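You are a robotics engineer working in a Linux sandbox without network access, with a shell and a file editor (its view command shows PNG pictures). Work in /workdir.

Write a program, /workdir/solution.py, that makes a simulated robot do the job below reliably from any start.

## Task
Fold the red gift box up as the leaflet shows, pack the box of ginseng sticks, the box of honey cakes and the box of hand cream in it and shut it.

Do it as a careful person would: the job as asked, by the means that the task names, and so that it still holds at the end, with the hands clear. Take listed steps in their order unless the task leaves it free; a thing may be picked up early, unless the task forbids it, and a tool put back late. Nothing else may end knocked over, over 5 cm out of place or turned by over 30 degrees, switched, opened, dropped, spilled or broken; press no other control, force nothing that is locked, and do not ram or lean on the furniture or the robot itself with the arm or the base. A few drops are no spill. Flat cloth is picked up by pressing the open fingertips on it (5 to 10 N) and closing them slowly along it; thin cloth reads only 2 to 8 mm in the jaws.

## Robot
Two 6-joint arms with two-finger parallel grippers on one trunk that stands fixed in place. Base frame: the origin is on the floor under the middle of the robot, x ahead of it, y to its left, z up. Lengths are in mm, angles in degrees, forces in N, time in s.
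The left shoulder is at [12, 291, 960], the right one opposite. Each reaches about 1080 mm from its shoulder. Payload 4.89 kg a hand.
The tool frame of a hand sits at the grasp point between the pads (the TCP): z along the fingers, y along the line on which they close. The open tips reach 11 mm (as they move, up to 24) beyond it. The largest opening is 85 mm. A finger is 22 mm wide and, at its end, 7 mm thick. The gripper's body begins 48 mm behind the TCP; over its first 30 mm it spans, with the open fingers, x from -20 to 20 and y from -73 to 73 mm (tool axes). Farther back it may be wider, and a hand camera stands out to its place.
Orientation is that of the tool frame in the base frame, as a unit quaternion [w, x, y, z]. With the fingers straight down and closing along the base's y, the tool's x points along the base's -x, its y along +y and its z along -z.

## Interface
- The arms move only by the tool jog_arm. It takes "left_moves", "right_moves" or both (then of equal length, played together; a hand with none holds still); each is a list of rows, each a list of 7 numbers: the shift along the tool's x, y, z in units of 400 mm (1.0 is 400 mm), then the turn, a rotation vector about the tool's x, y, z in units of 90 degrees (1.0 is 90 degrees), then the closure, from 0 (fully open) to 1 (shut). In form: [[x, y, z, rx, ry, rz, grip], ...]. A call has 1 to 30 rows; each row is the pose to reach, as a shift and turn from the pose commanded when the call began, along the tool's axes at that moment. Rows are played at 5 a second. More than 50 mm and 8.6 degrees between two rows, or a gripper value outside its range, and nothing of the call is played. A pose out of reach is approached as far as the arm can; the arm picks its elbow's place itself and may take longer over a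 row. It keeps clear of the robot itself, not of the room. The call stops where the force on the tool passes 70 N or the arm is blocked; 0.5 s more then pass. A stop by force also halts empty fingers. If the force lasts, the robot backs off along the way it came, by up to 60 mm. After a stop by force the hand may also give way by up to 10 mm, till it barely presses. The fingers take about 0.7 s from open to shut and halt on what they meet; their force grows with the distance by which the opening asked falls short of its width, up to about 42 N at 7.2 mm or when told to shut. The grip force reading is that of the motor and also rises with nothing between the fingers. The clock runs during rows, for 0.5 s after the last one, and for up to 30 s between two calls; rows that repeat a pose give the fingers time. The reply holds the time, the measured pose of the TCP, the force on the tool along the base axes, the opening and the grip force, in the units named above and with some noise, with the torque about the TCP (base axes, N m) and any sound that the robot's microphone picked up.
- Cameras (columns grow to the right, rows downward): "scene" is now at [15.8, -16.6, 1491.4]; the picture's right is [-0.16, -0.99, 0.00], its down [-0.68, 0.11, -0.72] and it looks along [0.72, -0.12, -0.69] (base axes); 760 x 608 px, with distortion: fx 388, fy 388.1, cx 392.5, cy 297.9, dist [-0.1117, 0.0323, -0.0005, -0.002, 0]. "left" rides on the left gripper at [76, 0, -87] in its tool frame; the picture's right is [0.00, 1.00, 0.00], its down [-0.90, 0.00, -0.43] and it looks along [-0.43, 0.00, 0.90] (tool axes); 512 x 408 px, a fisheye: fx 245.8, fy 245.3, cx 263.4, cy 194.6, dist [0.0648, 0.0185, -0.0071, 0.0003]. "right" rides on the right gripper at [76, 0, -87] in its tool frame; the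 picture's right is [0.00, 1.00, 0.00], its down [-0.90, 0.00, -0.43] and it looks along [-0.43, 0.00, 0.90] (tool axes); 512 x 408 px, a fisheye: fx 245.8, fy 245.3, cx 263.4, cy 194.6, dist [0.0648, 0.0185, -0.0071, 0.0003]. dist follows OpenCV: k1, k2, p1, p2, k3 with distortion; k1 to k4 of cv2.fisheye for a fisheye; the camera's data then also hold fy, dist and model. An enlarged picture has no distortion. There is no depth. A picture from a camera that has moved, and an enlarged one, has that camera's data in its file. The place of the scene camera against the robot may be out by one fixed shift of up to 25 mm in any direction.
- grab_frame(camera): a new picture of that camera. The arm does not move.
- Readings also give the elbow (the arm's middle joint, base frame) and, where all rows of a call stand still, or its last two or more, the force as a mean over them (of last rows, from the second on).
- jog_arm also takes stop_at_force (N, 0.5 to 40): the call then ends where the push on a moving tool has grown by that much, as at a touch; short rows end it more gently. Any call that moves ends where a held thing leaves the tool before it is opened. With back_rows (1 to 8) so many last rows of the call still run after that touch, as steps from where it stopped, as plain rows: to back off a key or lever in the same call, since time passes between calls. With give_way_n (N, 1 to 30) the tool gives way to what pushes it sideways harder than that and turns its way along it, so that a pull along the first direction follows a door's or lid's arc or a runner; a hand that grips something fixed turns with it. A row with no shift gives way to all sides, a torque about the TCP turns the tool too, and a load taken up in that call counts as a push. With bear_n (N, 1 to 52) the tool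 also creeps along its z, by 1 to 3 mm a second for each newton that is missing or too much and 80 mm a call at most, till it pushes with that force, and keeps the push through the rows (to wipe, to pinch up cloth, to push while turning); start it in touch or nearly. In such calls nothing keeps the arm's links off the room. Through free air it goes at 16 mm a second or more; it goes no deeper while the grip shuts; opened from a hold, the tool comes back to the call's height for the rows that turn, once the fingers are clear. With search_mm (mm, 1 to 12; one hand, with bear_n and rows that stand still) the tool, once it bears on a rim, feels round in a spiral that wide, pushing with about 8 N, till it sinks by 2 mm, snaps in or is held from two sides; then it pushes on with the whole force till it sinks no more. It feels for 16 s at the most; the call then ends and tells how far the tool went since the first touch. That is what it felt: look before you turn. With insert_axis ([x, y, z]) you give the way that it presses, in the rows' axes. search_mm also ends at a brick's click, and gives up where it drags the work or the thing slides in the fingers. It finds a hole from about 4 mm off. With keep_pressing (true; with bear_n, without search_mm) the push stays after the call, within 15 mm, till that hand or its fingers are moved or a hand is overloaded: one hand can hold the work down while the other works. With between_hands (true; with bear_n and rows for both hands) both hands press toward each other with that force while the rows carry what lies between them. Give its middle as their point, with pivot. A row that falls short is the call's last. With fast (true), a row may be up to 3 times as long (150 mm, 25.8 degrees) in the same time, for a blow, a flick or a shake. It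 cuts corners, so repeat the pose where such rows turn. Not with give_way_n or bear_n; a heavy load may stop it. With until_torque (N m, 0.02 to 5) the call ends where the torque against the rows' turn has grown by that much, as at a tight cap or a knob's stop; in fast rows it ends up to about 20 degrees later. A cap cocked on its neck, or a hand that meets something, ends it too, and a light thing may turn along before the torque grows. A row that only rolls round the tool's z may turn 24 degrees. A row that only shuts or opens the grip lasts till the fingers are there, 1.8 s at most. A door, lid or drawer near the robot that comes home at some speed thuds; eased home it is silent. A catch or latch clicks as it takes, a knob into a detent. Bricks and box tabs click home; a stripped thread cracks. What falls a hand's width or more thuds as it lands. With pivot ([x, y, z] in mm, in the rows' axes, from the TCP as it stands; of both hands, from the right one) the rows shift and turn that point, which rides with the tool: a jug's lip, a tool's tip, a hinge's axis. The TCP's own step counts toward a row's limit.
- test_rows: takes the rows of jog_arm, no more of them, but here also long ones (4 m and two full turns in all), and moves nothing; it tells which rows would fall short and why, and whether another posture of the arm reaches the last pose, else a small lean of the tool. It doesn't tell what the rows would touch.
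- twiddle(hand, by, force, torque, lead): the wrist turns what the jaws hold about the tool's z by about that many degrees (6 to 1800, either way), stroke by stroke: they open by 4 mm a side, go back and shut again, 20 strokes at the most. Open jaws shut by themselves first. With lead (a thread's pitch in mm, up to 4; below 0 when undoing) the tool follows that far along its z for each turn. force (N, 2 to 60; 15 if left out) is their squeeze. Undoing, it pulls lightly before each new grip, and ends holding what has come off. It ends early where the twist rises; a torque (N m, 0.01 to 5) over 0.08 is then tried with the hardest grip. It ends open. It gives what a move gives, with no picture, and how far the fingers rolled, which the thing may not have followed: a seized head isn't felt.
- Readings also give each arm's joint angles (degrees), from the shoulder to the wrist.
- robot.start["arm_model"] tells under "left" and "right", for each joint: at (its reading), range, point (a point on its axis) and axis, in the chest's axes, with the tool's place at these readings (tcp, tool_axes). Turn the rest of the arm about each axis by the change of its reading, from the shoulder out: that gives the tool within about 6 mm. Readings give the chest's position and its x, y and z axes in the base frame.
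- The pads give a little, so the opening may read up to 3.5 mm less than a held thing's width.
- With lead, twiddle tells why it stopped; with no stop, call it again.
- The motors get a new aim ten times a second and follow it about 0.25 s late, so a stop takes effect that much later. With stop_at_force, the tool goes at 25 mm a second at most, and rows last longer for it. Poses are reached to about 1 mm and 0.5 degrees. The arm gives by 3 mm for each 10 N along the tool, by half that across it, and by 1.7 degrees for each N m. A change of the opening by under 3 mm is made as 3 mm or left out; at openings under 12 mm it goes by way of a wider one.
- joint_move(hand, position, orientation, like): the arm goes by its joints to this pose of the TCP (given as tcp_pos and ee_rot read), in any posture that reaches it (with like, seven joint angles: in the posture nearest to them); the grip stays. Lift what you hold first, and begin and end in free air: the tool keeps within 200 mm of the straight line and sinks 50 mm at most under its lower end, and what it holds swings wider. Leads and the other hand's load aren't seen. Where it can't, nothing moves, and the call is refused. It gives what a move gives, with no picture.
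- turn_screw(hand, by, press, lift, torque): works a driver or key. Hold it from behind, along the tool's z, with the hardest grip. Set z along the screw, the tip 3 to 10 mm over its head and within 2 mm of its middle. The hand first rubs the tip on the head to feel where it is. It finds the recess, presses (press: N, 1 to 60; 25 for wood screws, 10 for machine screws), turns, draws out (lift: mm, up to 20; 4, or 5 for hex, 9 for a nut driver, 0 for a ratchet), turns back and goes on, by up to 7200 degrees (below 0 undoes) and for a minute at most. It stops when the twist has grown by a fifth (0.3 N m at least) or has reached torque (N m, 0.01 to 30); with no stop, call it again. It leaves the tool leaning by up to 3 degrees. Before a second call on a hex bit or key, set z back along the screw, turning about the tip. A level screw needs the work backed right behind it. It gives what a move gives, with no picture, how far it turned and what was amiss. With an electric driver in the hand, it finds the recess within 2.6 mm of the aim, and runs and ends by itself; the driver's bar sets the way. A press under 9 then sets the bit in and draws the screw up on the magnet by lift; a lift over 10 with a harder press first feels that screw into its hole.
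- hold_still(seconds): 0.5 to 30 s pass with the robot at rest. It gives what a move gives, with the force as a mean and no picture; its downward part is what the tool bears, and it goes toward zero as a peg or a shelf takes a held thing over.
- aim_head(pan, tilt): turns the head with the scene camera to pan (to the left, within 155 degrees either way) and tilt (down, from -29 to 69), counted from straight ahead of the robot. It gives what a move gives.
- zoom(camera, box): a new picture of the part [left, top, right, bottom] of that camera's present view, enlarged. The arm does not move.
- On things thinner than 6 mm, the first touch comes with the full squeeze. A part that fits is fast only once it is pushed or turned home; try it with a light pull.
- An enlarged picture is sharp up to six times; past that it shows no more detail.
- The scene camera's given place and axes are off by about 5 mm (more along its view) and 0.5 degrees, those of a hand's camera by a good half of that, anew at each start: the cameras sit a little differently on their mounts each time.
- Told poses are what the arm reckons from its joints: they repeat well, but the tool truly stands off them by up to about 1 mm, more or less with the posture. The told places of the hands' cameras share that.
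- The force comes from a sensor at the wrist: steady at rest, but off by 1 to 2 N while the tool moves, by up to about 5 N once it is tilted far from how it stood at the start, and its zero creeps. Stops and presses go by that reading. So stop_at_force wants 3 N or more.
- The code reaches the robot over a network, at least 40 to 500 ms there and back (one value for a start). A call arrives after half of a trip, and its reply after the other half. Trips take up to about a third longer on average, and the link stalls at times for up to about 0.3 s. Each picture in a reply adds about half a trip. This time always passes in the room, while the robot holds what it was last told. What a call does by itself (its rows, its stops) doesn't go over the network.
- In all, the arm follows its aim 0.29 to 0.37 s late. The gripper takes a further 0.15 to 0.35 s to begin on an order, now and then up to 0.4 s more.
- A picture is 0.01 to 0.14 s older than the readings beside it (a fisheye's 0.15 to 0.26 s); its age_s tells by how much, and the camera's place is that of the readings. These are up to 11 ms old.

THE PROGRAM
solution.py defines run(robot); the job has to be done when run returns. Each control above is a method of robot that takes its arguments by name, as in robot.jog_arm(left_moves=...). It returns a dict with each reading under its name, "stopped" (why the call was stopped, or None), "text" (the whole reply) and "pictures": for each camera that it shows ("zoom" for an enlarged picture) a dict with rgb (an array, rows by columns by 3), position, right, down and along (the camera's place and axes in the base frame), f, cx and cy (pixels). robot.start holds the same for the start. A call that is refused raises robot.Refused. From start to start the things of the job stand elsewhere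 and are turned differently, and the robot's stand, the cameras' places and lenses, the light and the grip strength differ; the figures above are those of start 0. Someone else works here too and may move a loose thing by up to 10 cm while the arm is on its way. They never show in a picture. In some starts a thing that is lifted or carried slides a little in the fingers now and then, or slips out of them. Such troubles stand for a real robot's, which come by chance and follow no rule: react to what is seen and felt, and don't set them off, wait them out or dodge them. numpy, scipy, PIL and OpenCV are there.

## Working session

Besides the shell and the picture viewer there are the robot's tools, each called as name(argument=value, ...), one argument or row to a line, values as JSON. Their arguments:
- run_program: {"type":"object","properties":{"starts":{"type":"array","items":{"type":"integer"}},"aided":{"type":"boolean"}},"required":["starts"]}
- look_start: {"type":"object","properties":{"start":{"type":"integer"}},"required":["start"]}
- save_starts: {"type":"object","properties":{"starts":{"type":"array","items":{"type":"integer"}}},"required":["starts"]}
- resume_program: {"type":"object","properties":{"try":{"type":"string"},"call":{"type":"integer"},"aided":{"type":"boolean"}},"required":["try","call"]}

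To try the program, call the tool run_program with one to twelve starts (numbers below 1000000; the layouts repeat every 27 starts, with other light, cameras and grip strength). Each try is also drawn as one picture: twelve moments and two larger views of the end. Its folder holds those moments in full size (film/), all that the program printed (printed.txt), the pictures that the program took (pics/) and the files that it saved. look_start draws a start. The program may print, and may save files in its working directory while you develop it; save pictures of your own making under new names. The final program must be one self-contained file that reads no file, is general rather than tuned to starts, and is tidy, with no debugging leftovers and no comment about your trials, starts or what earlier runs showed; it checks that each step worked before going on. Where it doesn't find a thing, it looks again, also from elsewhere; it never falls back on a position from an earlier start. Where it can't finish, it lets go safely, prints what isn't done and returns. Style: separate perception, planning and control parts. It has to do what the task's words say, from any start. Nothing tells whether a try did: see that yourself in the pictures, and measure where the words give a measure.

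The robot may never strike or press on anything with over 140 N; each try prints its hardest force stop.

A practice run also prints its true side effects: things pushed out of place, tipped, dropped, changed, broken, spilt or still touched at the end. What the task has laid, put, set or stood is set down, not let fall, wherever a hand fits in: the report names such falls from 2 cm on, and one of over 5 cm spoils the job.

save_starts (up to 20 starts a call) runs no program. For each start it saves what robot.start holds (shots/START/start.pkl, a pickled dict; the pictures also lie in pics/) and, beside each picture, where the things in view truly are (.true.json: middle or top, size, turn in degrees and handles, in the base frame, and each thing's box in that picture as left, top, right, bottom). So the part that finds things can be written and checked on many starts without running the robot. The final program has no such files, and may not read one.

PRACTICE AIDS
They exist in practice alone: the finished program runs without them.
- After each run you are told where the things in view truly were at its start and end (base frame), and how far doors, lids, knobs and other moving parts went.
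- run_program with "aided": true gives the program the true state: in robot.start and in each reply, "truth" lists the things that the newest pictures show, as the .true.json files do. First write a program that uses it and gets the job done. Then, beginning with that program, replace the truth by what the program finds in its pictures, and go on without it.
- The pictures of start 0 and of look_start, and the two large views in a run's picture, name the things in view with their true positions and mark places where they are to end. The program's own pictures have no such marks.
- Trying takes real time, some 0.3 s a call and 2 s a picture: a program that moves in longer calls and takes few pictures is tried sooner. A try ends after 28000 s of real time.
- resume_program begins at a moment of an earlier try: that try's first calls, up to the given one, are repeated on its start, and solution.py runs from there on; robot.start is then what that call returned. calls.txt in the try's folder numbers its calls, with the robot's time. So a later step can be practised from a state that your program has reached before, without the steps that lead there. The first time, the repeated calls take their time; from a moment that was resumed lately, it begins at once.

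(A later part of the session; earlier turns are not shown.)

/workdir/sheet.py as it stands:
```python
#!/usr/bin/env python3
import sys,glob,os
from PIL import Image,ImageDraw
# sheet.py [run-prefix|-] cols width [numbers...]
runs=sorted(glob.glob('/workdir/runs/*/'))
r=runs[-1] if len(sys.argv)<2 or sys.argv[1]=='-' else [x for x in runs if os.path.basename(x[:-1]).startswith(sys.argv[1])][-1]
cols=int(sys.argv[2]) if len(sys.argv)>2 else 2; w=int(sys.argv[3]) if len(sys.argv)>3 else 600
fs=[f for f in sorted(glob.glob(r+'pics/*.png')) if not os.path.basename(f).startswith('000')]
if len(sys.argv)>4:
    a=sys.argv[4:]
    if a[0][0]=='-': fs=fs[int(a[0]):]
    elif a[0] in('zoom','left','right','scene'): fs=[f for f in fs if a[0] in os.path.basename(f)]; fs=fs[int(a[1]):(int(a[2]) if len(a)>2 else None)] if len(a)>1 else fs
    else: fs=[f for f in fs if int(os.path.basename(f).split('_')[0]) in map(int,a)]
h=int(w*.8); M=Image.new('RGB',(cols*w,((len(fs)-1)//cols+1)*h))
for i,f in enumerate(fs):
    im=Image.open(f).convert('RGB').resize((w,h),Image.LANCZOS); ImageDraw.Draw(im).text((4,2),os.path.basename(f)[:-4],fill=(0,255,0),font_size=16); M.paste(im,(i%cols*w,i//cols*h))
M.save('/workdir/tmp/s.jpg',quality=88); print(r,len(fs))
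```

run_program(
  starts=[540015,540016,540017,540020,540021,540026],
)

```text
start 540015: the program ran to its end; ended at 807 s after 412 calls; force stops 0; side effects: none; picture: runs/067_start540015/film.png
truly, at the start (base frame, mm): red gift box middle [673.0, -152.0, 726.0], turned -63.0 degrees; box of ginseng sticks middle [931.0, -417.0, 737.0], turned -58.0 degrees; red gift box inside top [677.0, -151.0, 728.0], turned -63.0 degrees; box of honey cakes middle [1008.0, -367.0, 737.0], turned -58.0 degrees; box of hand cream middle [1086.0, -318.0, 737.0], turned -58.0 degrees; red gift box left inner wall middle [575.0, 41.0, 726.0], turned to 0.0 degrees (shut 90.0, open 0.0); red gift box left wall top middle [593.0, 5.0, 726.0], turned to 0.0 degrees (shut 90.0, open 0.0); red gift box left outer wall middle [612.0, -31.0, 726.0], turned to -0.0 degrees (shut 90.0, open 0.0); red gift box left front ear middle [533.0, -87.0, 726.0], turned to -0.0 degrees (shut 90.0, open 0.0); red gift box left back ear middle [703.0, -1.0, 726.0], turned to 0.0 degrees (shut 90.0, open 0.0); red gift box right front ear middle [643.0, -304.0, 726.0], turned to -0.0 degrees (shut 90.0, open 0.0); red gift box left lid wing middle [792.0, 36.0, 726.0], turned to 0.0 degrees (shut 90.0, open 0.0); red gift box front wall middle [587.0, -196.0, 726.0], turned to -0.0 degrees (shut 90.0, open 0.0); red gift box back wall middle [759.0, -109.0, 726.0], turned to -0.0 degrees (shut 90.0, open 0.0); red gift box right inner wall middle [771.0, -346.0, 726.0], turned to 0.0 degrees (shut 90.0, open 0.0); red gift box right wall top middle [753.0, -310.0, 726.0], turned to 0.0 degrees (shut 90.0, open 0.0)
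truly, at the end (base frame, mm): red gift box middle [583.0, 59.0, 726.0], turned -88.0 degrees; red gift box right wall top middle [586.0, -36.0, 801.0], turned to 92.7 degrees (shut 90.0, open 0.0); red gift box left wall top middle [581.0, 154.0, 801.0], turned to 92.2 degrees (shut 90.0, open 0.0); red gift box right front ear middle [553.0, -37.0, 763.0], turned to 89.5 degrees (shut 90.0, open 0.0); red gift box right outer wall middle [586.0, -40.0, 764.0], turned to 89.7 degrees (shut 90.0, open 0.0); red gift box left outer wall middle [581.0, 157.0, 764.0], turned to 89.6 degrees (shut 90.0, open 0.0); red gift box left front ear middle [548.0, 153.0, 763.0], turned to 89.5 degrees (shut 90.0, open 0.0); red gift box right inner wall middle [586.0, -33.0, 764.0], turned to 86.8 degrees (shut 90.0, open 0.0); red gift box right lid wing middle [587.0, -25.0, 772.0], turned to 95.9 degrees (shut 90.0, open 0.0); red gift box left inner wall middle [581.0, 150.0, 764.0], turned to 87.3 degrees (shut 90.0, open 0.0); red gift box left lid wing middle [583.0, 143.0, 772.0], turned to 95.3 degrees (shut 90.0, open 0.0); red gift box lid middle [584.0, 59.0, 799.0], turned to 91.0 degrees (shut 90.0, open 0.0); red gift box front wall middle [524.0, 57.0, 764.0], turned to 89.3 degrees (shut 90.0, open 0.0); red gift box tuck flap middle [527.0, 57.0, 763.0], turned to 88.6 degrees (shut 90.0, open 0.0); red gift box back wall middle [642.0, 60.0, 764.0], turned to 91.0 degrees (shut 90.0, open 0.0)
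truly, parts that move: red gift box left inner wall turns from 90 (shut) to 0 (open) degrees: 0 at the start, 0 to 110.4 on the way, 87.3 at the end; red gift box left wall top turns from 90 (shut) to 0 (open) degrees: 0 at the start, -0.8 to 94.6 on the way, 92.2 at the end; red gift box left outer wall turns from 90 (shut) to 0 (open) degrees: -0 at the start, -0 to 90.3 on the way, 89.6 at the end; red gift box left front ear turns from 90 (shut) to 0 (open) degrees: -0 at the start, -39.6 to 144.7 on the way, 89.5 at the end; red gift box left back ear turns from 90 (shut) to 0 (open) degrees: 0 at the start, -37.6 to 148 on the way, 89.5 at the end; red gift box right front ear turns from 90 (shut) to 0 (open) degrees: -0 at the start, -39.6 to 148.1 on the way, 89.5 at the end; red gift box left lid wing turns from 90 (shut) to 0 (open) degrees: 0 at the start, 0 to 161.6 on the way, 95.3 at the end; red gift box front wall turns from 90 (shut) to 0 (open) degrees: -0 at the start, -0 to 150 on the way, 89.3 at the end
The gift box is folded, packed and shut.

start 540016: the program ran to its end; ended at 847 s after 443 calls; force stops 0; side effects: none; picture: runs/067_start540016/film.png
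truly, at the start (base frame, mm): red gift box middle [728.0, -38.0, 726.0], turned -21.0 degrees; box of ginseng sticks middle [951.0, -398.0, 737.0], turned -48.0 degrees; red gift box inside top [729.0, -35.0, 728.0], turned -21.0 degrees; box of honey cakes middle [1020.0, -337.0, 737.0], turned -48.0 degrees; box of hand cream middle [1088.0, -275.0, 737.0], turned -48.0 degrees; red gift box left inner wall middle [525.0, 41.0, 726.0], turned to 0.0 degrees (shut 90.0, open 0.0); red gift box left wall top middle [563.0, 26.0, 726.0], turned to 0.0 degrees (shut 90.0, open 0.0); red gift box left back ear middle [649.0, 94.0, 726.0], turned to 0.0 degrees (shut 90.0, open 0.0); red gift box left outer wall middle [601.0, 11.0, 726.0], turned to -0.0 degrees (shut 90.0, open 0.0); red gift box left lid wing middle [690.0, 181.0, 726.0], turned to 0.0 degrees (shut 90.0, open 0.0); red gift box left front ear middle [580.0, -83.0, 726.0], turned to -0.0 degrees (shut 90.0, open 0.0); red gift box back wall middle [763.0, 52.0, 726.0], turned to -0.0 degrees (shut 90.0, open 0.0); red gift box lid middle [797.0, 140.0, 726.0], turned to -0.0 degrees (shut 90.0, open 0.0); red gift box front wall middle [693.0, -128.0, 726.0], turned to 0.0 degrees (shut 90.0, open 0.0); red gift box right front ear middle [806.0, -171.0, 726.0], turned to -0.0 degrees (shut 90.0, open 0.0); red gift box tuck flap middle [831.0, 225.0, 726.0], turned to -0.0 degrees (shut 90.0, open 0.0)
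truly, at the end (base frame, mm): red gift box middle [577.0, 54.0, 726.0], turned -88.0 degrees; red gift box right wall top middle [580.0, -41.0, 801.0], turned to 90.6 degrees (shut 90.0, open 0.0); red gift box left wall top middle [574.0, 149.0, 801.0], turned to 93.0 degrees (shut 90.0, open 0.0); red gift box right front ear middle [548.0, -42.0, 763.0], turned to 89.5 degrees (shut 90.0, open 0.0); red gift box right outer wall middle [581.0, -44.0, 764.0], turned to 89.6 degrees (shut 90.0, open 0.0); red gift box right inner wall middle [580.0, -37.0, 764.0], turned to 88.8 degrees (shut 90.0, open 0.0); red gift box left outer wall middle [574.0, 153.0, 764.0], turned to 89.7 degrees (shut 90.0, open 0.0); red gift box right lid wing middle [582.0, -30.0, 771.0], turned to 95.6 degrees (shut 90.0, open 0.0); red gift box left front ear middle [542.0, 148.0, 763.0], turned to 89.5 degrees (shut 90.0, open 0.0); red gift box left inner wall middle [575.0, 145.0, 764.0], turned to 86.4 degrees (shut 90.0, open 0.0); red gift box left lid wing middle [577.0, 138.0, 771.0], turned to 96.1 degrees (shut 90.0, open 0.0); red gift box lid middle [578.0, 54.0, 799.0], turned to 91.3 degrees (shut 90.0, open 0.0); red gift box front wall middle [518.0, 52.0, 764.0], turned to 89.3 degrees (shut 90.0, open 0.0); red gift box tuck flap middle [521.0, 52.0, 763.0], turned to 88.3 degrees (shut 90.0, open 0.0); red gift box back wall middle [636.0, 56.0, 764.0], turned to 91.0 degrees (shut 90.0, open 0.0)
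truly, parts that move: red gift box left inner wall turns from 90 (shut) to 0 (open) degrees: 0 at the start, 0 to 108.2 on the way, 86.4 at the end; red gift box left wall top turns from 90 (shut) to 0 (open) degrees: 0 at the start, -0.7 to 97.4 on the way, 93 at the end; red gift box left back ear turns from 90 (shut) to 0 (open) degrees: 0 at the start, -37.6 to 148.8 on the way, 89.5 at the end; red gift box left outer wall turns from 90 (shut) to 0 (open) degrees: -0 at the start, -0 to 90.3 on the way, 89.7 at the end; red gift box left lid wing turns from 90 (shut) to 0 (open) degrees: 0 at the start, 0 to 162.9 on the way, 96.1 at the end; red gift box left front ear turns from 90 (shut) to 0 (open) degrees: -0 at the start, -31.5 to 147.1 on the way, 89.5 at the end; red gift box back wall turns from 90 (shut) to 0 (open) degrees: -0 at the start, -0.7 to 150.6 on the way, 91 at the end; red gift box lid turns from 90 (shut) to 0 (open) degrees: -0 at the start, -1.4 to 91.3 on the way, 91.3 at the end
Could not pack the box of honey cakes: it isn't in the fingers
The gift box is folded, packed and shut.

start 540017: the program ran to its end; ended at 881 s after 458 calls; force stops 0; side effects: none; picture: runs/067_start540017/film.png
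truly, at the start (base frame, mm): red gift box middle [703.0, -174.0, 726.0], turned -71.0 degrees; box of ginseng sticks middle [950.0, -396.0, 737.0], turned -52.0 degrees; red gift box inside top [706.0, -173.0, 728.0], turned -71.0 degrees; box of honey cakes middle [1023.0, -340.0, 737.0], turned -52.0 degrees; box of hand cream middle [1095.0, -283.0, 737.0], turned -52.0 degrees; red gift box right front ear middle [651.0, -320.0, 726.0], turned to -0.0 degrees (shut 90.0, open 0.0); red gift box left inner wall middle [633.0, 32.0, 726.0], turned to 0.0 degrees (shut 90.0, open 0.0); red gift box left wall top middle [646.0, -6.0, 726.0], turned to 0.0 degrees (shut 90.0, open 0.0); red gift box front wall middle [611.0, -205.0, 726.0], turned to 0.0 degrees (shut 90.0, open 0.0); red gift box left front ear middle [574.0, -89.0, 726.0], turned to -0.0 degrees (shut 90.0, open 0.0); red gift box left outer wall middle [659.0, -45.0, 726.0], turned to -0.0 degrees (shut 90.0, open 0.0); red gift box left back ear middle [754.0, -29.0, 726.0], turned to 0.0 degrees (shut 90.0, open 0.0); red gift box right outer wall middle [746.0, -303.0, 726.0], turned to -0.0 degrees (shut 90.0, open 0.0); red gift box right wall top middle [759.0, -342.0, 726.0], turned to 0.0 degrees (shut 90.0, open 0.0); red gift box right inner wall middle [772.0, -380.0, 726.0], turned to 0.0 degrees (shut 90.0, open 0.0); red gift box left lid wing middle [847.0, -4.0, 726.0], turned to 0.0 degrees (shut 90.0, open 0.0)
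truly, at the end (base frame, mm): red gift box middle [580.0, 60.0, 726.0], turned -89.0 degrees; red gift box right wall top middle [581.0, -36.0, 802.0], turned to 90.3 degrees (shut 90.0, open 0.0); red gift box left wall top middle [579.0, 155.0, 801.0], turned to 92.6 degrees (shut 90.0, open 0.0); red gift box right outer wall middle [581.0, -39.0, 764.0], turned to 89.6 degrees (shut 90.0, open 0.0); red gift box right front ear middle [549.0, -36.0, 763.0], turned to 89.5 degrees (shut 90.0, open 0.0); red gift box left outer wall middle [579.0, 158.0, 764.0], turned to 89.7 degrees (shut 90.0, open 0.0); red gift box left front ear middle [546.0, 154.0, 763.0], turned to 89.5 degrees (shut 90.0, open 0.0); red gift box right inner wall middle [581.0, -32.0, 765.0], turned to 89.1 degrees (shut 90.0, open 0.0); red gift box left inner wall middle [579.0, 151.0, 764.0], turned to 86.9 degrees (shut 90.0, open 0.0); red gift box right lid wing middle [583.0, -25.0, 772.0], turned to 94.5 degrees (shut 90.0, open 0.0); red gift box left lid wing middle [581.0, 144.0, 772.0], turned to 95.2 degrees (shut 90.0, open 0.0); red gift box lid middle [580.0, 60.0, 800.0], turned to 91.0 degrees (shut 90.0, open 0.0); red gift box tuck flap middle [524.0, 59.0, 763.0], turned to 88.7 degrees (shut 90.0, open 0.0); red gift box front wall middle [521.0, 59.0, 764.0], turned to 89.3 degrees (shut 90.0, open 0.0); red gift box back wall middle [639.0, 60.0, 764.0], turned to 91.0 degrees (shut 90.0, open 0.0)
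truly, parts that move: red gift box right front ear turns from 90 (shut) to 0 (open) degrees: -0 at the start, -35.3 to 148.5 on the way, 89.5 at the end; red gift box left inner wall turns from 90 (shut) to 0 (open) degrees: 0 at the start, 0 to 109.7 on the way, 86.9 at the end; red gift box left wall top turns from 90 (shut) to 0 (open) degrees: 0 at the start, -0.8 to 96.6 on the way, 92.6 at the end; red gift box front wall turns from 90 (shut) to 0 (open) degrees: 0 at the start, 0 to 148.9 on the way, 89.3 at the end; red gift box left front ear turns from 90 (shut) to 0 (open) degrees: -0 at the start, -35.3 to 146.1 on the way, 89.5 at the end; red gift box left outer wall turns from 90 (shut) to 0 (open) degrees: -0 at the start, -0 to 90.3 on the way, 89.7 at the end; red gift box left back ear turns from 90 (shut) to 0 (open) degrees: 0 at the start, -37.2 to 147.9 on the way, 89.5 at the end; red gift box right outer wall turns from 90 (shut) to 0 (open) degrees: -0 at the start, -0 to 90.3 on the way, 89.6 at the end
Could not pack the box of honey cakes: it isn't under the hand
The gift box is folded, packed and shut.

start 540020: the program ran to its end; ended at 891 s after 460 calls; force stops 0; side effects: none; picture: runs/067_start540020/film.png
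truly, at the start (base frame, mm): red gift box middle [773.0, -127.0, 726.0], turned -9.0 degrees; box of ginseng sticks middle [909.0, -428.0, 737.0], turned -56.0 degrees; red gift box inside top [774.0, -123.0, 728.0], turned -9.0 degrees; box of honey cakes middle [985.0, -376.0, 737.0], turned -56.0 degrees; box of hand cream middle [1061.0, -324.0, 737.0], turned -56.0 degrees; red gift box left back ear middle [668.0, -14.0, 726.0], turned to 0.0 degrees (shut 90.0, open 0.0); red gift box left inner wall middle [559.0, -93.0, 726.0], turned to 0.0 degrees (shut 90.0, open 0.0); red gift box left wall top middle [599.0, -99.0, 726.0], turned to 0.0 degrees (shut 90.0, open 0.0); red gift box left lid wing middle [690.0, 80.0, 726.0], turned to 0.0 degrees (shut 90.0, open 0.0); red gift box left outer wall middle [639.0, -106.0, 726.0], turned to -0.0 degrees (shut 90.0, open 0.0); red gift box left front ear middle [638.0, -202.0, 726.0], turned to -0.0 degrees (shut 90.0, open 0.0); red gift box back wall middle [788.0, -32.0, 726.0], turned to -0.0 degrees (shut 90.0, open 0.0); red gift box lid middle [803.0, 62.0, 726.0], turned to -0.0 degrees (shut 90.0, open 0.0); red gift box tuck flap middle [818.0, 152.0, 726.0], turned to -0.0 degrees (shut 90.0, open 0.0); red gift box front wall middle [758.0, -222.0, 726.0], turned to 0.0 degrees (shut 90.0, open 0.0)
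truly, at the end (base frame, mm): red gift box middle [581.0, 61.0, 726.0], turned -88.0 degrees; red gift box left wall top middle [577.0, 156.0, 801.0], turned to 92.8 degrees (shut 90.0, open 0.0); red gift box right wall top middle [585.0, -34.0, 801.0], turned to 92.1 degrees (shut 90.0, open 0.0); red gift box left outer wall middle [577.0, 160.0, 764.0], turned to 89.7 degrees (shut 90.0, open 0.0); red gift box right front ear middle [552.0, -35.0, 763.0], turned to 89.5 degrees (shut 90.0, open 0.0); red gift box right outer wall middle [585.0, -37.0, 764.0], turned to 89.6 degrees (shut 90.0, open 0.0); red gift box left front ear middle [544.0, 155.0, 763.0], turned to 89.5 degrees (shut 90.0, open 0.0); red gift box left inner wall middle [577.0, 152.0, 764.0], turned to 86.7 degrees (shut 90.0, open 0.0); red gift box right inner wall middle [585.0, -30.0, 764.0], turned to 87.3 degrees (shut 90.0, open 0.0); red gift box left lid wing middle [579.0, 146.0, 771.0], turned to 95.2 degrees (shut 90.0, open 0.0); red gift box right lid wing middle [586.0, -23.0, 771.0], turned to 96.0 degrees (shut 90.0, open 0.0); red gift box lid middle [581.0, 61.0, 799.0], turned to 91.3 degrees (shut 90.0, open 0.0); red gift box front wall middle [521.0, 59.0, 764.0], turned to 89.4 degrees (shut 90.0, open 0.0); red gift box tuck flap middle [524.0, 59.0, 763.0], turned to 88.3 degrees (shut 90.0, open 0.0); red gift box back wall middle [639.0, 64.0, 764.0], turned to 91.0 degrees (shut 90.0, open 0.0)
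truly, parts that move: red gift box left back ear turns from 90 (shut) to 0 (open) degrees: 0 at the start, -37.5 to 145.8 on the way, 89.5 at the end; red gift box left inner wall turns from 90 (shut) to 0 (open) degrees: 0 at the start, 0 to 108.8 on the way, 86.7 at the end; red gift box left wall top turns from 90 (shut) to 0 (open) degrees: 0 at the start, -0.7 to 95.5 on the way, 92.8 at the end; red gift box left lid wing turns from 90 (shut) to 0 (open) degrees: 0 at the start, 0 to 161 on the way, 95.2 at the end; red gift box left outer wall turns from 90 (shut) to 0 (open) degrees: -0 at the start, -0 to 90.3 on the way, 89.7 at the end; red gift box left front ear turns from 90 (shut) to 0 (open) degrees: -0 at the start, -38 to 145.3 on the way, 89.5 at the end; red gift box back wall turns from 90 (shut) to 0 (open) degrees: -0 at the start, -0.9 to 150.5 on the way, 91 at the end; red gift box lid turns from 90 (shut) to 0 (open) degrees: -0 at the start, -1.7 to 91.3 on the way, 91.3 at the end
Could not crease the front wall: the front panel is folded by only 4 degrees
The gift box is folded, packed and shut.

start 540021: the program ran to its end; ended at 977 s after 418 calls; force stops 0; side effects: none; picture: runs/067_start540021/film.png
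truly, at the start (base frame, mm): red gift box middle [706.0, -192.0, 726.0], turned -67.0 degrees; box of ginseng sticks middle [951.0, -425.0, 737.0], turned -47.0 degrees; red gift box inside top [709.0, -191.0, 728.0], turned -67.0 degrees; box of honey cakes middle [1019.0, -363.0, 737.0], turned -47.0 degrees; box of hand cream middle [1087.0, -300.0, 737.0], turned -47.0 degrees; red gift box left inner wall middle [621.0, 8.0, 726.0], turned to 0.0 degrees (shut 90.0, open 0.0); red gift box left wall top middle [637.0, -30.0, 726.0], turned to 0.0 degrees (shut 90.0, open 0.0); red gift box left outer wall middle [653.0, -67.0, 726.0], turned to -0.0 degrees (shut 90.0, open 0.0); red gift box left front ear middle [571.0, -118.0, 726.0], turned to -0.0 degrees (shut 90.0, open 0.0); red gift box left back ear middle [746.0, -43.0, 726.0], turned to 0.0 degrees (shut 90.0, open 0.0); red gift box front wall middle [617.0, -230.0, 726.0], turned to -0.0 degrees (shut 90.0, open 0.0); red gift box right front ear middle [666.0, -341.0, 726.0], turned to -0.0 degrees (shut 90.0, open 0.0); red gift box left lid wing middle [837.0, -12.0, 726.0], turned to 0.0 degrees (shut 90.0, open 0.0); red gift box back wall middle [795.0, -155.0, 726.0], turned to -0.0 degrees (shut 90.0, open 0.0); red gift box right inner wall middle [791.0, -392.0, 726.0], turned to 0.0 degrees (shut 90.0, open 0.0); red gift box right wall top middle [775.0, -355.0, 726.0], turned to 0.0 degrees (shut 90.0, open 0.0)
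truly, at the end (base frame, mm): red gift box middle [587.0, 56.0, 726.0], turned -89.0 degrees; red gift box right wall top middle [588.0, -39.0, 802.0], turned to 89.9 degrees (shut 90.0, open 0.0); red gift box left wall top middle [586.0, 151.0, 801.0], turned to 92.1 degrees (shut 90.0, open 0.0); red gift box right front ear middle [555.0, -40.0, 763.0], turned to 89.5 degrees (shut 90.0, open 0.0); red gift box right outer wall middle [588.0, -43.0, 764.0], turned to 89.6 degrees (shut 90.0, open 0.0); red gift box left outer wall middle [585.0, 155.0, 764.0], turned to 89.6 degrees (shut 90.0, open 0.0); red gift box left front ear middle [553.0, 151.0, 763.0], turned to 89.5 degrees (shut 90.0, open 0.0); red gift box right inner wall middle [588.0, -35.0, 765.0], turned to 89.6 degrees (shut 90.0, open 0.0); red gift box right lid wing middle [589.0, -28.0, 771.0], turned to 95.4 degrees (shut 90.0, open 0.0); red gift box left inner wall middle [586.0, 147.0, 764.0], turned to 87.4 degrees (shut 90.0, open 0.0); red gift box left lid wing middle [587.0, 140.0, 771.0], turned to 95.4 degrees (shut 90.0, open 0.0); red gift box lid middle [587.0, 56.0, 799.0], turned to 91.3 degrees (shut 90.0, open 0.0); red gift box front wall middle [527.0, 55.0, 764.0], turned to 89.3 degrees (shut 90.0, open 0.0); red gift box tuck flap middle [530.0, 55.0, 763.0], turned to 88.3 degrees (shut 90.0, open 0.0); red gift box back wall middle [645.0, 57.0, 764.0], turned to 91.0 degrees (shut 90.0, open 0.0)
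truly, parts that move: red gift box left inner wall turns from 90 (shut) to 0 (open) degrees: 0 at the start, 0 to 104.7 on the way, 87.4 at the end; red gift box left wall top turns from 90 (shut) to 0 (open) degrees: 0 at the start, -0.8 to 96.2 on the way, 92.1 at the end; red gift box left outer wall turns from 90 (shut) to 0 (open) degrees: -0 at the start, -0 to 90.3 on the way, 89.6 at the end; red gift box left front ear turns from 90 (shut) to 0 (open) degrees: -0 at the start, -36.1 to 146 on the way, 89.5 at the end; red gift box left back ear turns from 90 (shut) to 0 (open) degrees: 0 at the start, -35.1 to 147.8 on the way, 89.5 at the end; red gift box front wall turns from 90 (shut) to 0 (open) degrees: -0 at the start, -0 to 149.1 on the way, 89.3 at the end; red gift box right front ear turns from 90 (shut) to 0 (open) degrees: -0 at the start, -36.1 to 149.6 on the way, 89.5 at the end; red gift box left lid wing turns from 90 (shut) to 0 (open) degrees: 0 at the start, 0 to 161.1 on the way, 95.4 at the end
The gift box is folded, packed and shut.

start 540026: the program ran to its end; ended at 949 s after 413 calls; force stops 0; side effects: none; picture: runs/067_start540026/film.png
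truly, at the start (base frame, mm): red gift box middle [712.0, -175.0, 726.0], turned -56.0 degrees; box of ginseng sticks middle [933.0, -454.0, 737.0], turned -43.0 degrees; red gift box inside top [715.0, -172.0, 728.0], turned -56.0 degrees; box of honey cakes middle [996.0, -387.0, 737.0], turned -43.0 degrees; box of hand cream middle [1059.0, -319.0, 737.0], turned -43.0 degrees; red gift box left inner wall middle [591.0, 6.0, 726.0], turned to 0.0 degrees (shut 90.0, open 0.0); red gift box left wall top middle [614.0, -27.0, 726.0], turned to 0.0 degrees (shut 90.0, open 0.0); red gift box left outer wall middle [636.0, -61.0, 726.0], turned to -0.0 degrees (shut 90.0, open 0.0); red gift box left front ear middle [565.0, -126.0, 726.0], turned to -0.0 degrees (shut 90.0, open 0.0); red gift box left back ear middle [724.0, -21.0, 726.0], turned to 0.0 degrees (shut 90.0, open 0.0); red gift box front wall middle [631.0, -228.0, 726.0], turned to 0.0 degrees (shut 90.0, open 0.0); red gift box left lid wing middle [807.0, 27.0, 726.0], turned to 0.0 degrees (shut 90.0, open 0.0); red gift box back wall middle [792.0, -121.0, 726.0], turned to -0.0 degrees (shut 90.0, open 0.0); red gift box right front ear middle [700.0, -328.0, 726.0], turned to -0.0 degrees (shut 90.0, open 0.0); red gift box lid middle [871.0, -68.0, 726.0], turned to -0.0 degrees (shut 90.0, open 0.0)
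truly, at the end (base frame, mm): red gift box middle [581.0, 58.0, 726.0], turned -89.0 degrees; red gift box right wall top middle [582.0, -38.0, 801.0], turned to 92.6 degrees (shut 90.0, open 0.0); red gift box left wall top middle [580.0, 153.0, 801.0], turned to 92.6 degrees (shut 90.0, open 0.0); red gift box right outer wall middle [582.0, -41.0, 764.0], turned to 89.7 degrees (shut 90.0, open 0.0); red gift box right front ear middle [549.0, -38.0, 763.0], turned to 89.5 degrees (shut 90.0, open 0.0); red gift box left outer wall middle [580.0, 156.0, 764.0], turned to 89.7 degrees (shut 90.0, open 0.0); red gift box right inner wall middle [582.0, -34.0, 764.0], turned to 86.8 degrees (shut 90.0, open 0.0); red gift box left front ear middle [547.0, 152.0, 763.0], turned to 89.5 degrees (shut 90.0, open 0.0); red gift box right lid wing middle [583.0, -27.0, 772.0], turned to 94.3 degrees (shut 90.0, open 0.0); red gift box left inner wall middle [580.0, 149.0, 764.0], turned to 86.9 degrees (shut 90.0, open 0.0); red gift box left lid wing middle [581.0, 142.0, 772.0], turned to 94.7 degrees (shut 90.0, open 0.0); red gift box lid middle [581.0, 58.0, 800.0], turned to 91.0 degrees (shut 90.0, open 0.0); red gift box tuck flap middle [524.0, 57.0, 763.0], turned to 88.7 degrees (shut 90.0, open 0.0); red gift box front wall middle [521.0, 57.0, 764.0], turned to 89.3 degrees (shut 90.0, open 0.0); red gift box back wall middle [639.0, 58.0, 764.0], turned to 91.0 degrees (shut 90.0, open 0.0)
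truly, parts that move: red gift box left inner wall turns from 90 (shut) to 0 (open) degrees: 0 at the start, 0 to 109.5 on the way, 86.9 at the end; red gift box left wall top turns from 90 (shut) to 0 (open) degrees: 0 at the start, -0.8 to 97.8 on the way, 92.6 at the end; red gift box left outer wall turns from 90 (shut) to 0 (open) degrees: -0 at the start, -0 to 90.3 on the way, 89.7 at the end; red gift box left front ear turns from 90 (shut) to 0 (open) degrees: -0 at the start, -39.3 to 146.7 on the way, 89.5 at the end; red gift box left back ear turns from 90 (shut) to 0 (open) degrees: 0 at the start, -35.9 to 148.2 on the way, 89.5 at the end; red gift box front wall turns from 90 (shut) to 0 (open) degrees: 0 at the start, 0 to 149.9 on the way, 89.3 at the end; red gift box left lid wing turns from 90 (shut) to 0 (open) degrees: 0 at the start, 0 to 160.2 on the way, 94.7 at the end; red gift box back wall turns from 90 (shut) to 0 (open) degrees: -0 at the start, -0.8 to 150.2 on the way, 91 at the end
The gift box is folded, packed and shut.
```

```bash
cd /workdir && python3 tmp/packed.py 067_start540015 067_start540016 067_start540017 067_start540020 067_start540021 067_start540026; cat tmp/packed.py; for r in 540016 540017; do ls runs/067_start$r/pics/*.png | xargs -n1 basename | tr '\n' ' ' | tail -c 1500; echo; done
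```

```text
from PIL import Image, ImageDraw
import glob,sys
runs=sum([sorted(glob.glob('runs/'+p+'_*')) for p in sys.argv[1:]],[])
M=Image.new('RGB',(4*420,(len(runs)+3)//4*336))
for i,r in enumerate(runs):
    f=sorted(glob.glob(r+'/pics/*zoom*.png'))[-4]
    im=Image.open(f).convert('RGB').resize((420,336)); ImageDraw.Draw(im).text((4,2),r[5:],fill=(0,255,0),font_size=16); M.paste(im,(i%4*420,i//4*336))
M.save('tmp/s.jpg',quality=88)
png 153_right.png 154_zoom.png 160_left.png 161_right.png 162_zoom.png 168_left.png 169_right.png 170_zoom.png 175_left.png 176_right.png 178_zoom.png 184_left.png 185_right.png 186_zoom.png 192_left.png 193_right.png 194_zoom.png 201_left.png 202_right.png 203_zoom.png 214_left.png 215_right.png 216_zoom.png 234_left.png 235_right.png 236_zoom.png 244_left.png 245_right.png 246_zoom.png 250_left.png 251_right.png 252_zoom.png 263_left.png 264_right.png 265_zoom.png 282_left.png 283_right.png 284_zoom.png 290_left.png 291_right.png 292_zoom.png 293_zoom.png 294_zoom.png 296_right.png 298_right.png 307_left.png 308_right.png 309_zoom.png 317_zoom.png 319_left.png 320_right.png 321_zoom.png 322_zoom.png 323_zoom.png 325_right.png 327_right.png 340_left.png 341_right.png 342_zoom.png 344_zoom.png 346_right.png 348_zoom.png 349_zoom.png 350_zoom.png 351_zoom.png 353_right.png 356_right.png 365_left.png 366_right.png 367_zoom.png 374_zoom.png 376_left.png 377_right.png 378_zoom.png 379_zoom.png 380_zoom.png 383_right.png 385_right.png 395_right.png 397_right.png 407_left.png 408_right.png 409_zoom.png 416_zoom.png 420_left.png 421_right.png 422_zoom.png 426_left.png 427_right.png 428_zoom.png 435_left.png 436_right.png 437_zoom.png 443_left.png 444_right.png 445_zoom.png 449_left.png 451_right.png 452_zoom.png 458_left.png 459_right.png 460_zoom.png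 469_left.png 470_right.png 471_zoom.png 477_left.png 478_right.png 479_zoom.png 490_left.png 491_right.png 492_zoom.png 494_left.png 
84_left.png 185_right.png 186_zoom.png 192_left.png 193_right.png 194_zoom.png 201_left.png 202_right.png 203_zoom.png 214_left.png 215_right.png 216_zoom.png 234_left.png 235_right.png 236_zoom.png 244_left.png 245_right.png 246_zoom.png 250_left.png 251_right.png 252_zoom.png 264_left.png 265_right.png 266_zoom.png 283_left.png 284_right.png 285_zoom.png 291_left.png 292_right.png 293_zoom.png 294_zoom.png 295_zoom.png 297_right.png 299_right.png 301_right.png 303_right.png 305_right.png 307_right.png 309_right.png 311_right.png 321_left.png 322_right.png 323_zoom.png 330_zoom.png 332_left.png 333_right.png 334_zoom.png 335_zoom.png 336_zoom.png 337_zoom.png 339_zoom.png 341_right.png 343_right.png 348_left.png 349_right.png 350_zoom.png 352_zoom.png 354_right.png 356_zoom.png 357_zoom.png 358_zoom.png 359_zoom.png 362_right.png 364_right.png 366_right.png 368_right.png 370_right.png 379_left.png 380_right.png 381_zoom.png 389_zoom.png 391_left.png 392_right.png 393_zoom.png 394_zoom.png 395_zoom.png 397_right.png 399_right.png 409_right.png 411_right.png 421_left.png 422_right.png 423_zoom.png 431_zoom.png 435_left.png 436_right.png 437_zoom.png 442_left.png 443_right.png 444_zoom.png 450_left.png 451_right.png 452_zoom.png 459_left.png 460_right.png 461_zoom.png 465_left.png 466_right.png 467_zoom.png 474_left.png 475_right.png 476_zoom.png 484_left.png 485_right.png 486_zoom.png 493_left.png 494_right.png 495_zoom.png 505_left.png 506_right.png 507_zoom.png 510_left.png Traceback (most recent call last):
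  File "/workdir/tmp/packed.py", line 8, in <module>
    M.save('tmp/s.jpg',quality=88)
    ~~~~~~^^^^^^^^^^^^^^^^^^^^^^^^
    save_handler(self, fp, filename)
    ~~~~~~~~~~~~^^^^^^^^^^^^^^^^^^^^
    ImageFile._save(
    ~~~~~~~~~~~~~~~^
        im, fp, [ImageFile._Tile("jpeg", (0, 0) + im.size, 0, rawmode)], bufsize
        ^^^^^^^^^^^^^^^^^^^^^^^^^^^^^^^^^^^^^^^^^^^^^^^^^^^^^^^^^^^^^^^^^^^^^^^^
    )
    ^
    _encode_tile(im, fp, tile, bufsize, fh)
    ~~~~~~~~~~~~^^^^^^^^^^^^^^^^^^^^^^^^^^^
    encoder.setimage(im.im, extents)
    ~~~~~~~~~~~~~~~~^^^^^^^^^^^^^^^^
ValueError: cannot write empty image
```

View /workdir/tmp/s.jpg

```bash
cd /workdir && python3 tmp/packed.py 067
```

```text
(no output)
```

View /workdir/tmp/s.jpg

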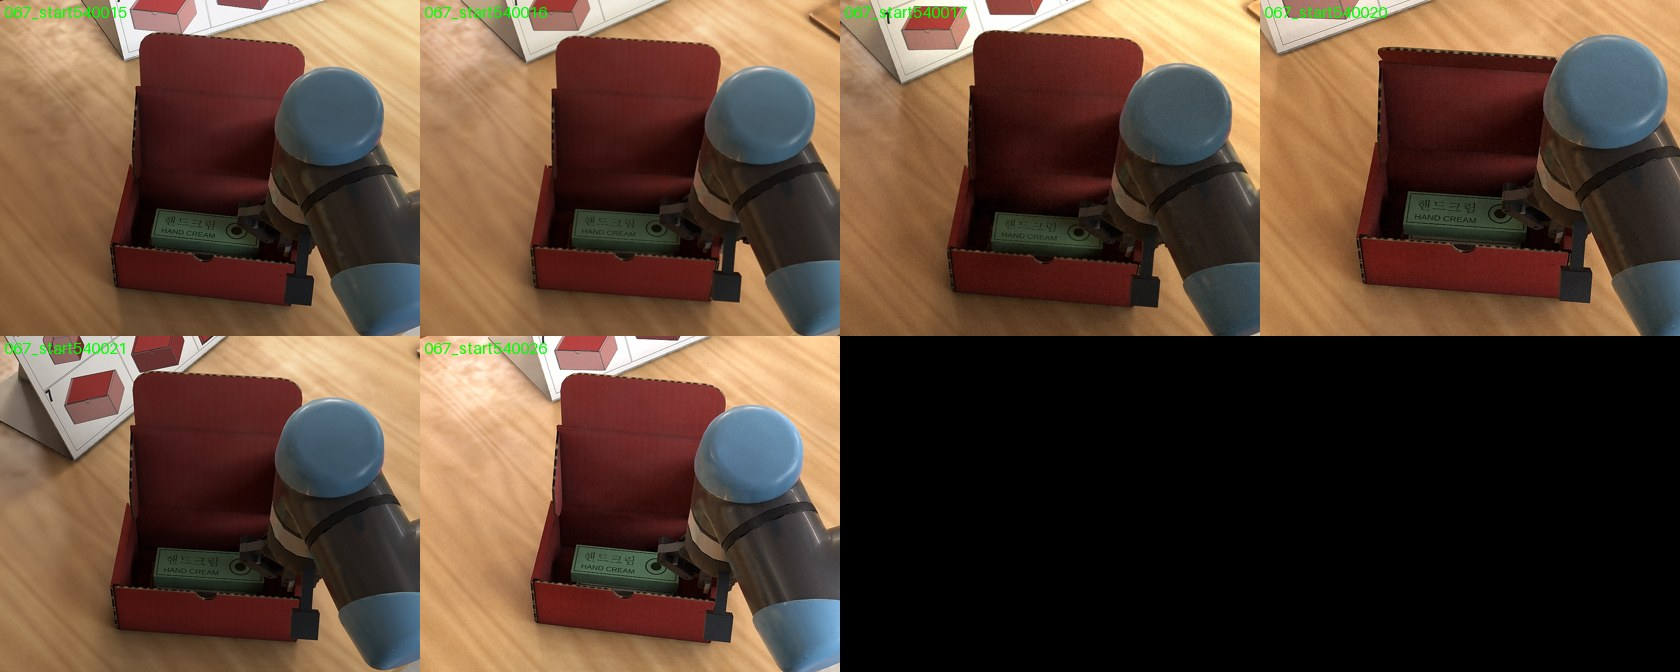

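```bash
cd /workdir && python3 sheet.py 067_start540017 5 380 295 297 299 301 303 305 307 309 311 336 337 339 341 343 359 362 364 366 368 370; cat dev/replay.py | head -60
```

```text
/workdir/runs/067_start540017/ 20
"""helpers: replay the looks of a run offline"""
import sys,glob,json,pickle,hashlib,os,numpy as np,cv2
from PIL import Image
np.set_printoptions(precision=1,suppress=True,linewidth=200)
exec(''.join(open(f'/workdir/src/{f}.py').read() for f in('a_model','b_see','c_plan')))
def index(run):
    c=run+'/md5.pkl'
    if os.path.exists(c): return pickle.load(open(c,'rb'))
    d={hashlib.md5(np.ascontiguousarray(np.array(Image.open(f).convert('RGB'))).tobytes()).hexdigest():f for f in glob.glob(run+'/pics/*.png')}
    pickle.dump(d,open(c,'wb')); return d
def pic(f):
    d=json.load(open(f[:-4]+'.json')); d={k:(np.array(v,float) if isinstance(v,list) else v) for k,v in d.items()}; d['rgb']=np.array(Image.open(f).convert('RGB')); d['file']=f; return d
def looks(run):
    run=sorted(glob.glob('/workdir/runs/'+run))[-1]; I=index(run); L=pickle.load(open(run+'/looks.pkl','rb'))
    for l in L: l['files']=[I.get(m) for c,m in l['pics']]; l['run']=os.path.basename(run)
    return L
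def views(l): return [View(c,pic(f),l['mounts'][c]) for (c,m),f in zip(l['pics'],l['files'])]
def overlay(V,box,out='/workdir/tmp/o.jpg',w=640):
    ims=[]
    for v in V:
        im=np.ascontiguousarray(v.picture['rgb'][...,::-1]); k=w/im.shape[1]; im=cv2.resize(im,(w,int(w*.8)),interpolation=cv2.INTER_CUBIC)
        e=Edges(v,box); ok=np.isfinite(e.shifts(1.5+e.pixel/2)); bad=e.contradicted()
        for p,a,b in zip(v.project(e.point),ok,bad): cv2.circle(im,(int((p[0]+.5)*k),int((p[1]+.5)*k)),2 if b else 1,(255,0,0) if b else (0,255,0) if a else (0,255,255),-1)
        ims.append(im)
    if len(ims)==3: ims.append(0*ims[0])
    cv2.imwrite(out,np.vstack([np.hstack(ims[i:i+2]) for i in range(0,len(ims),2)]) if len(ims)>1 else ims[0],[1,88])
def eyes(l,V):
    E=Eyes(None); E.mounts=dict(l['mounts']); E.calibrated=l['cal']; E.box_views=lambda b:V; return E
```

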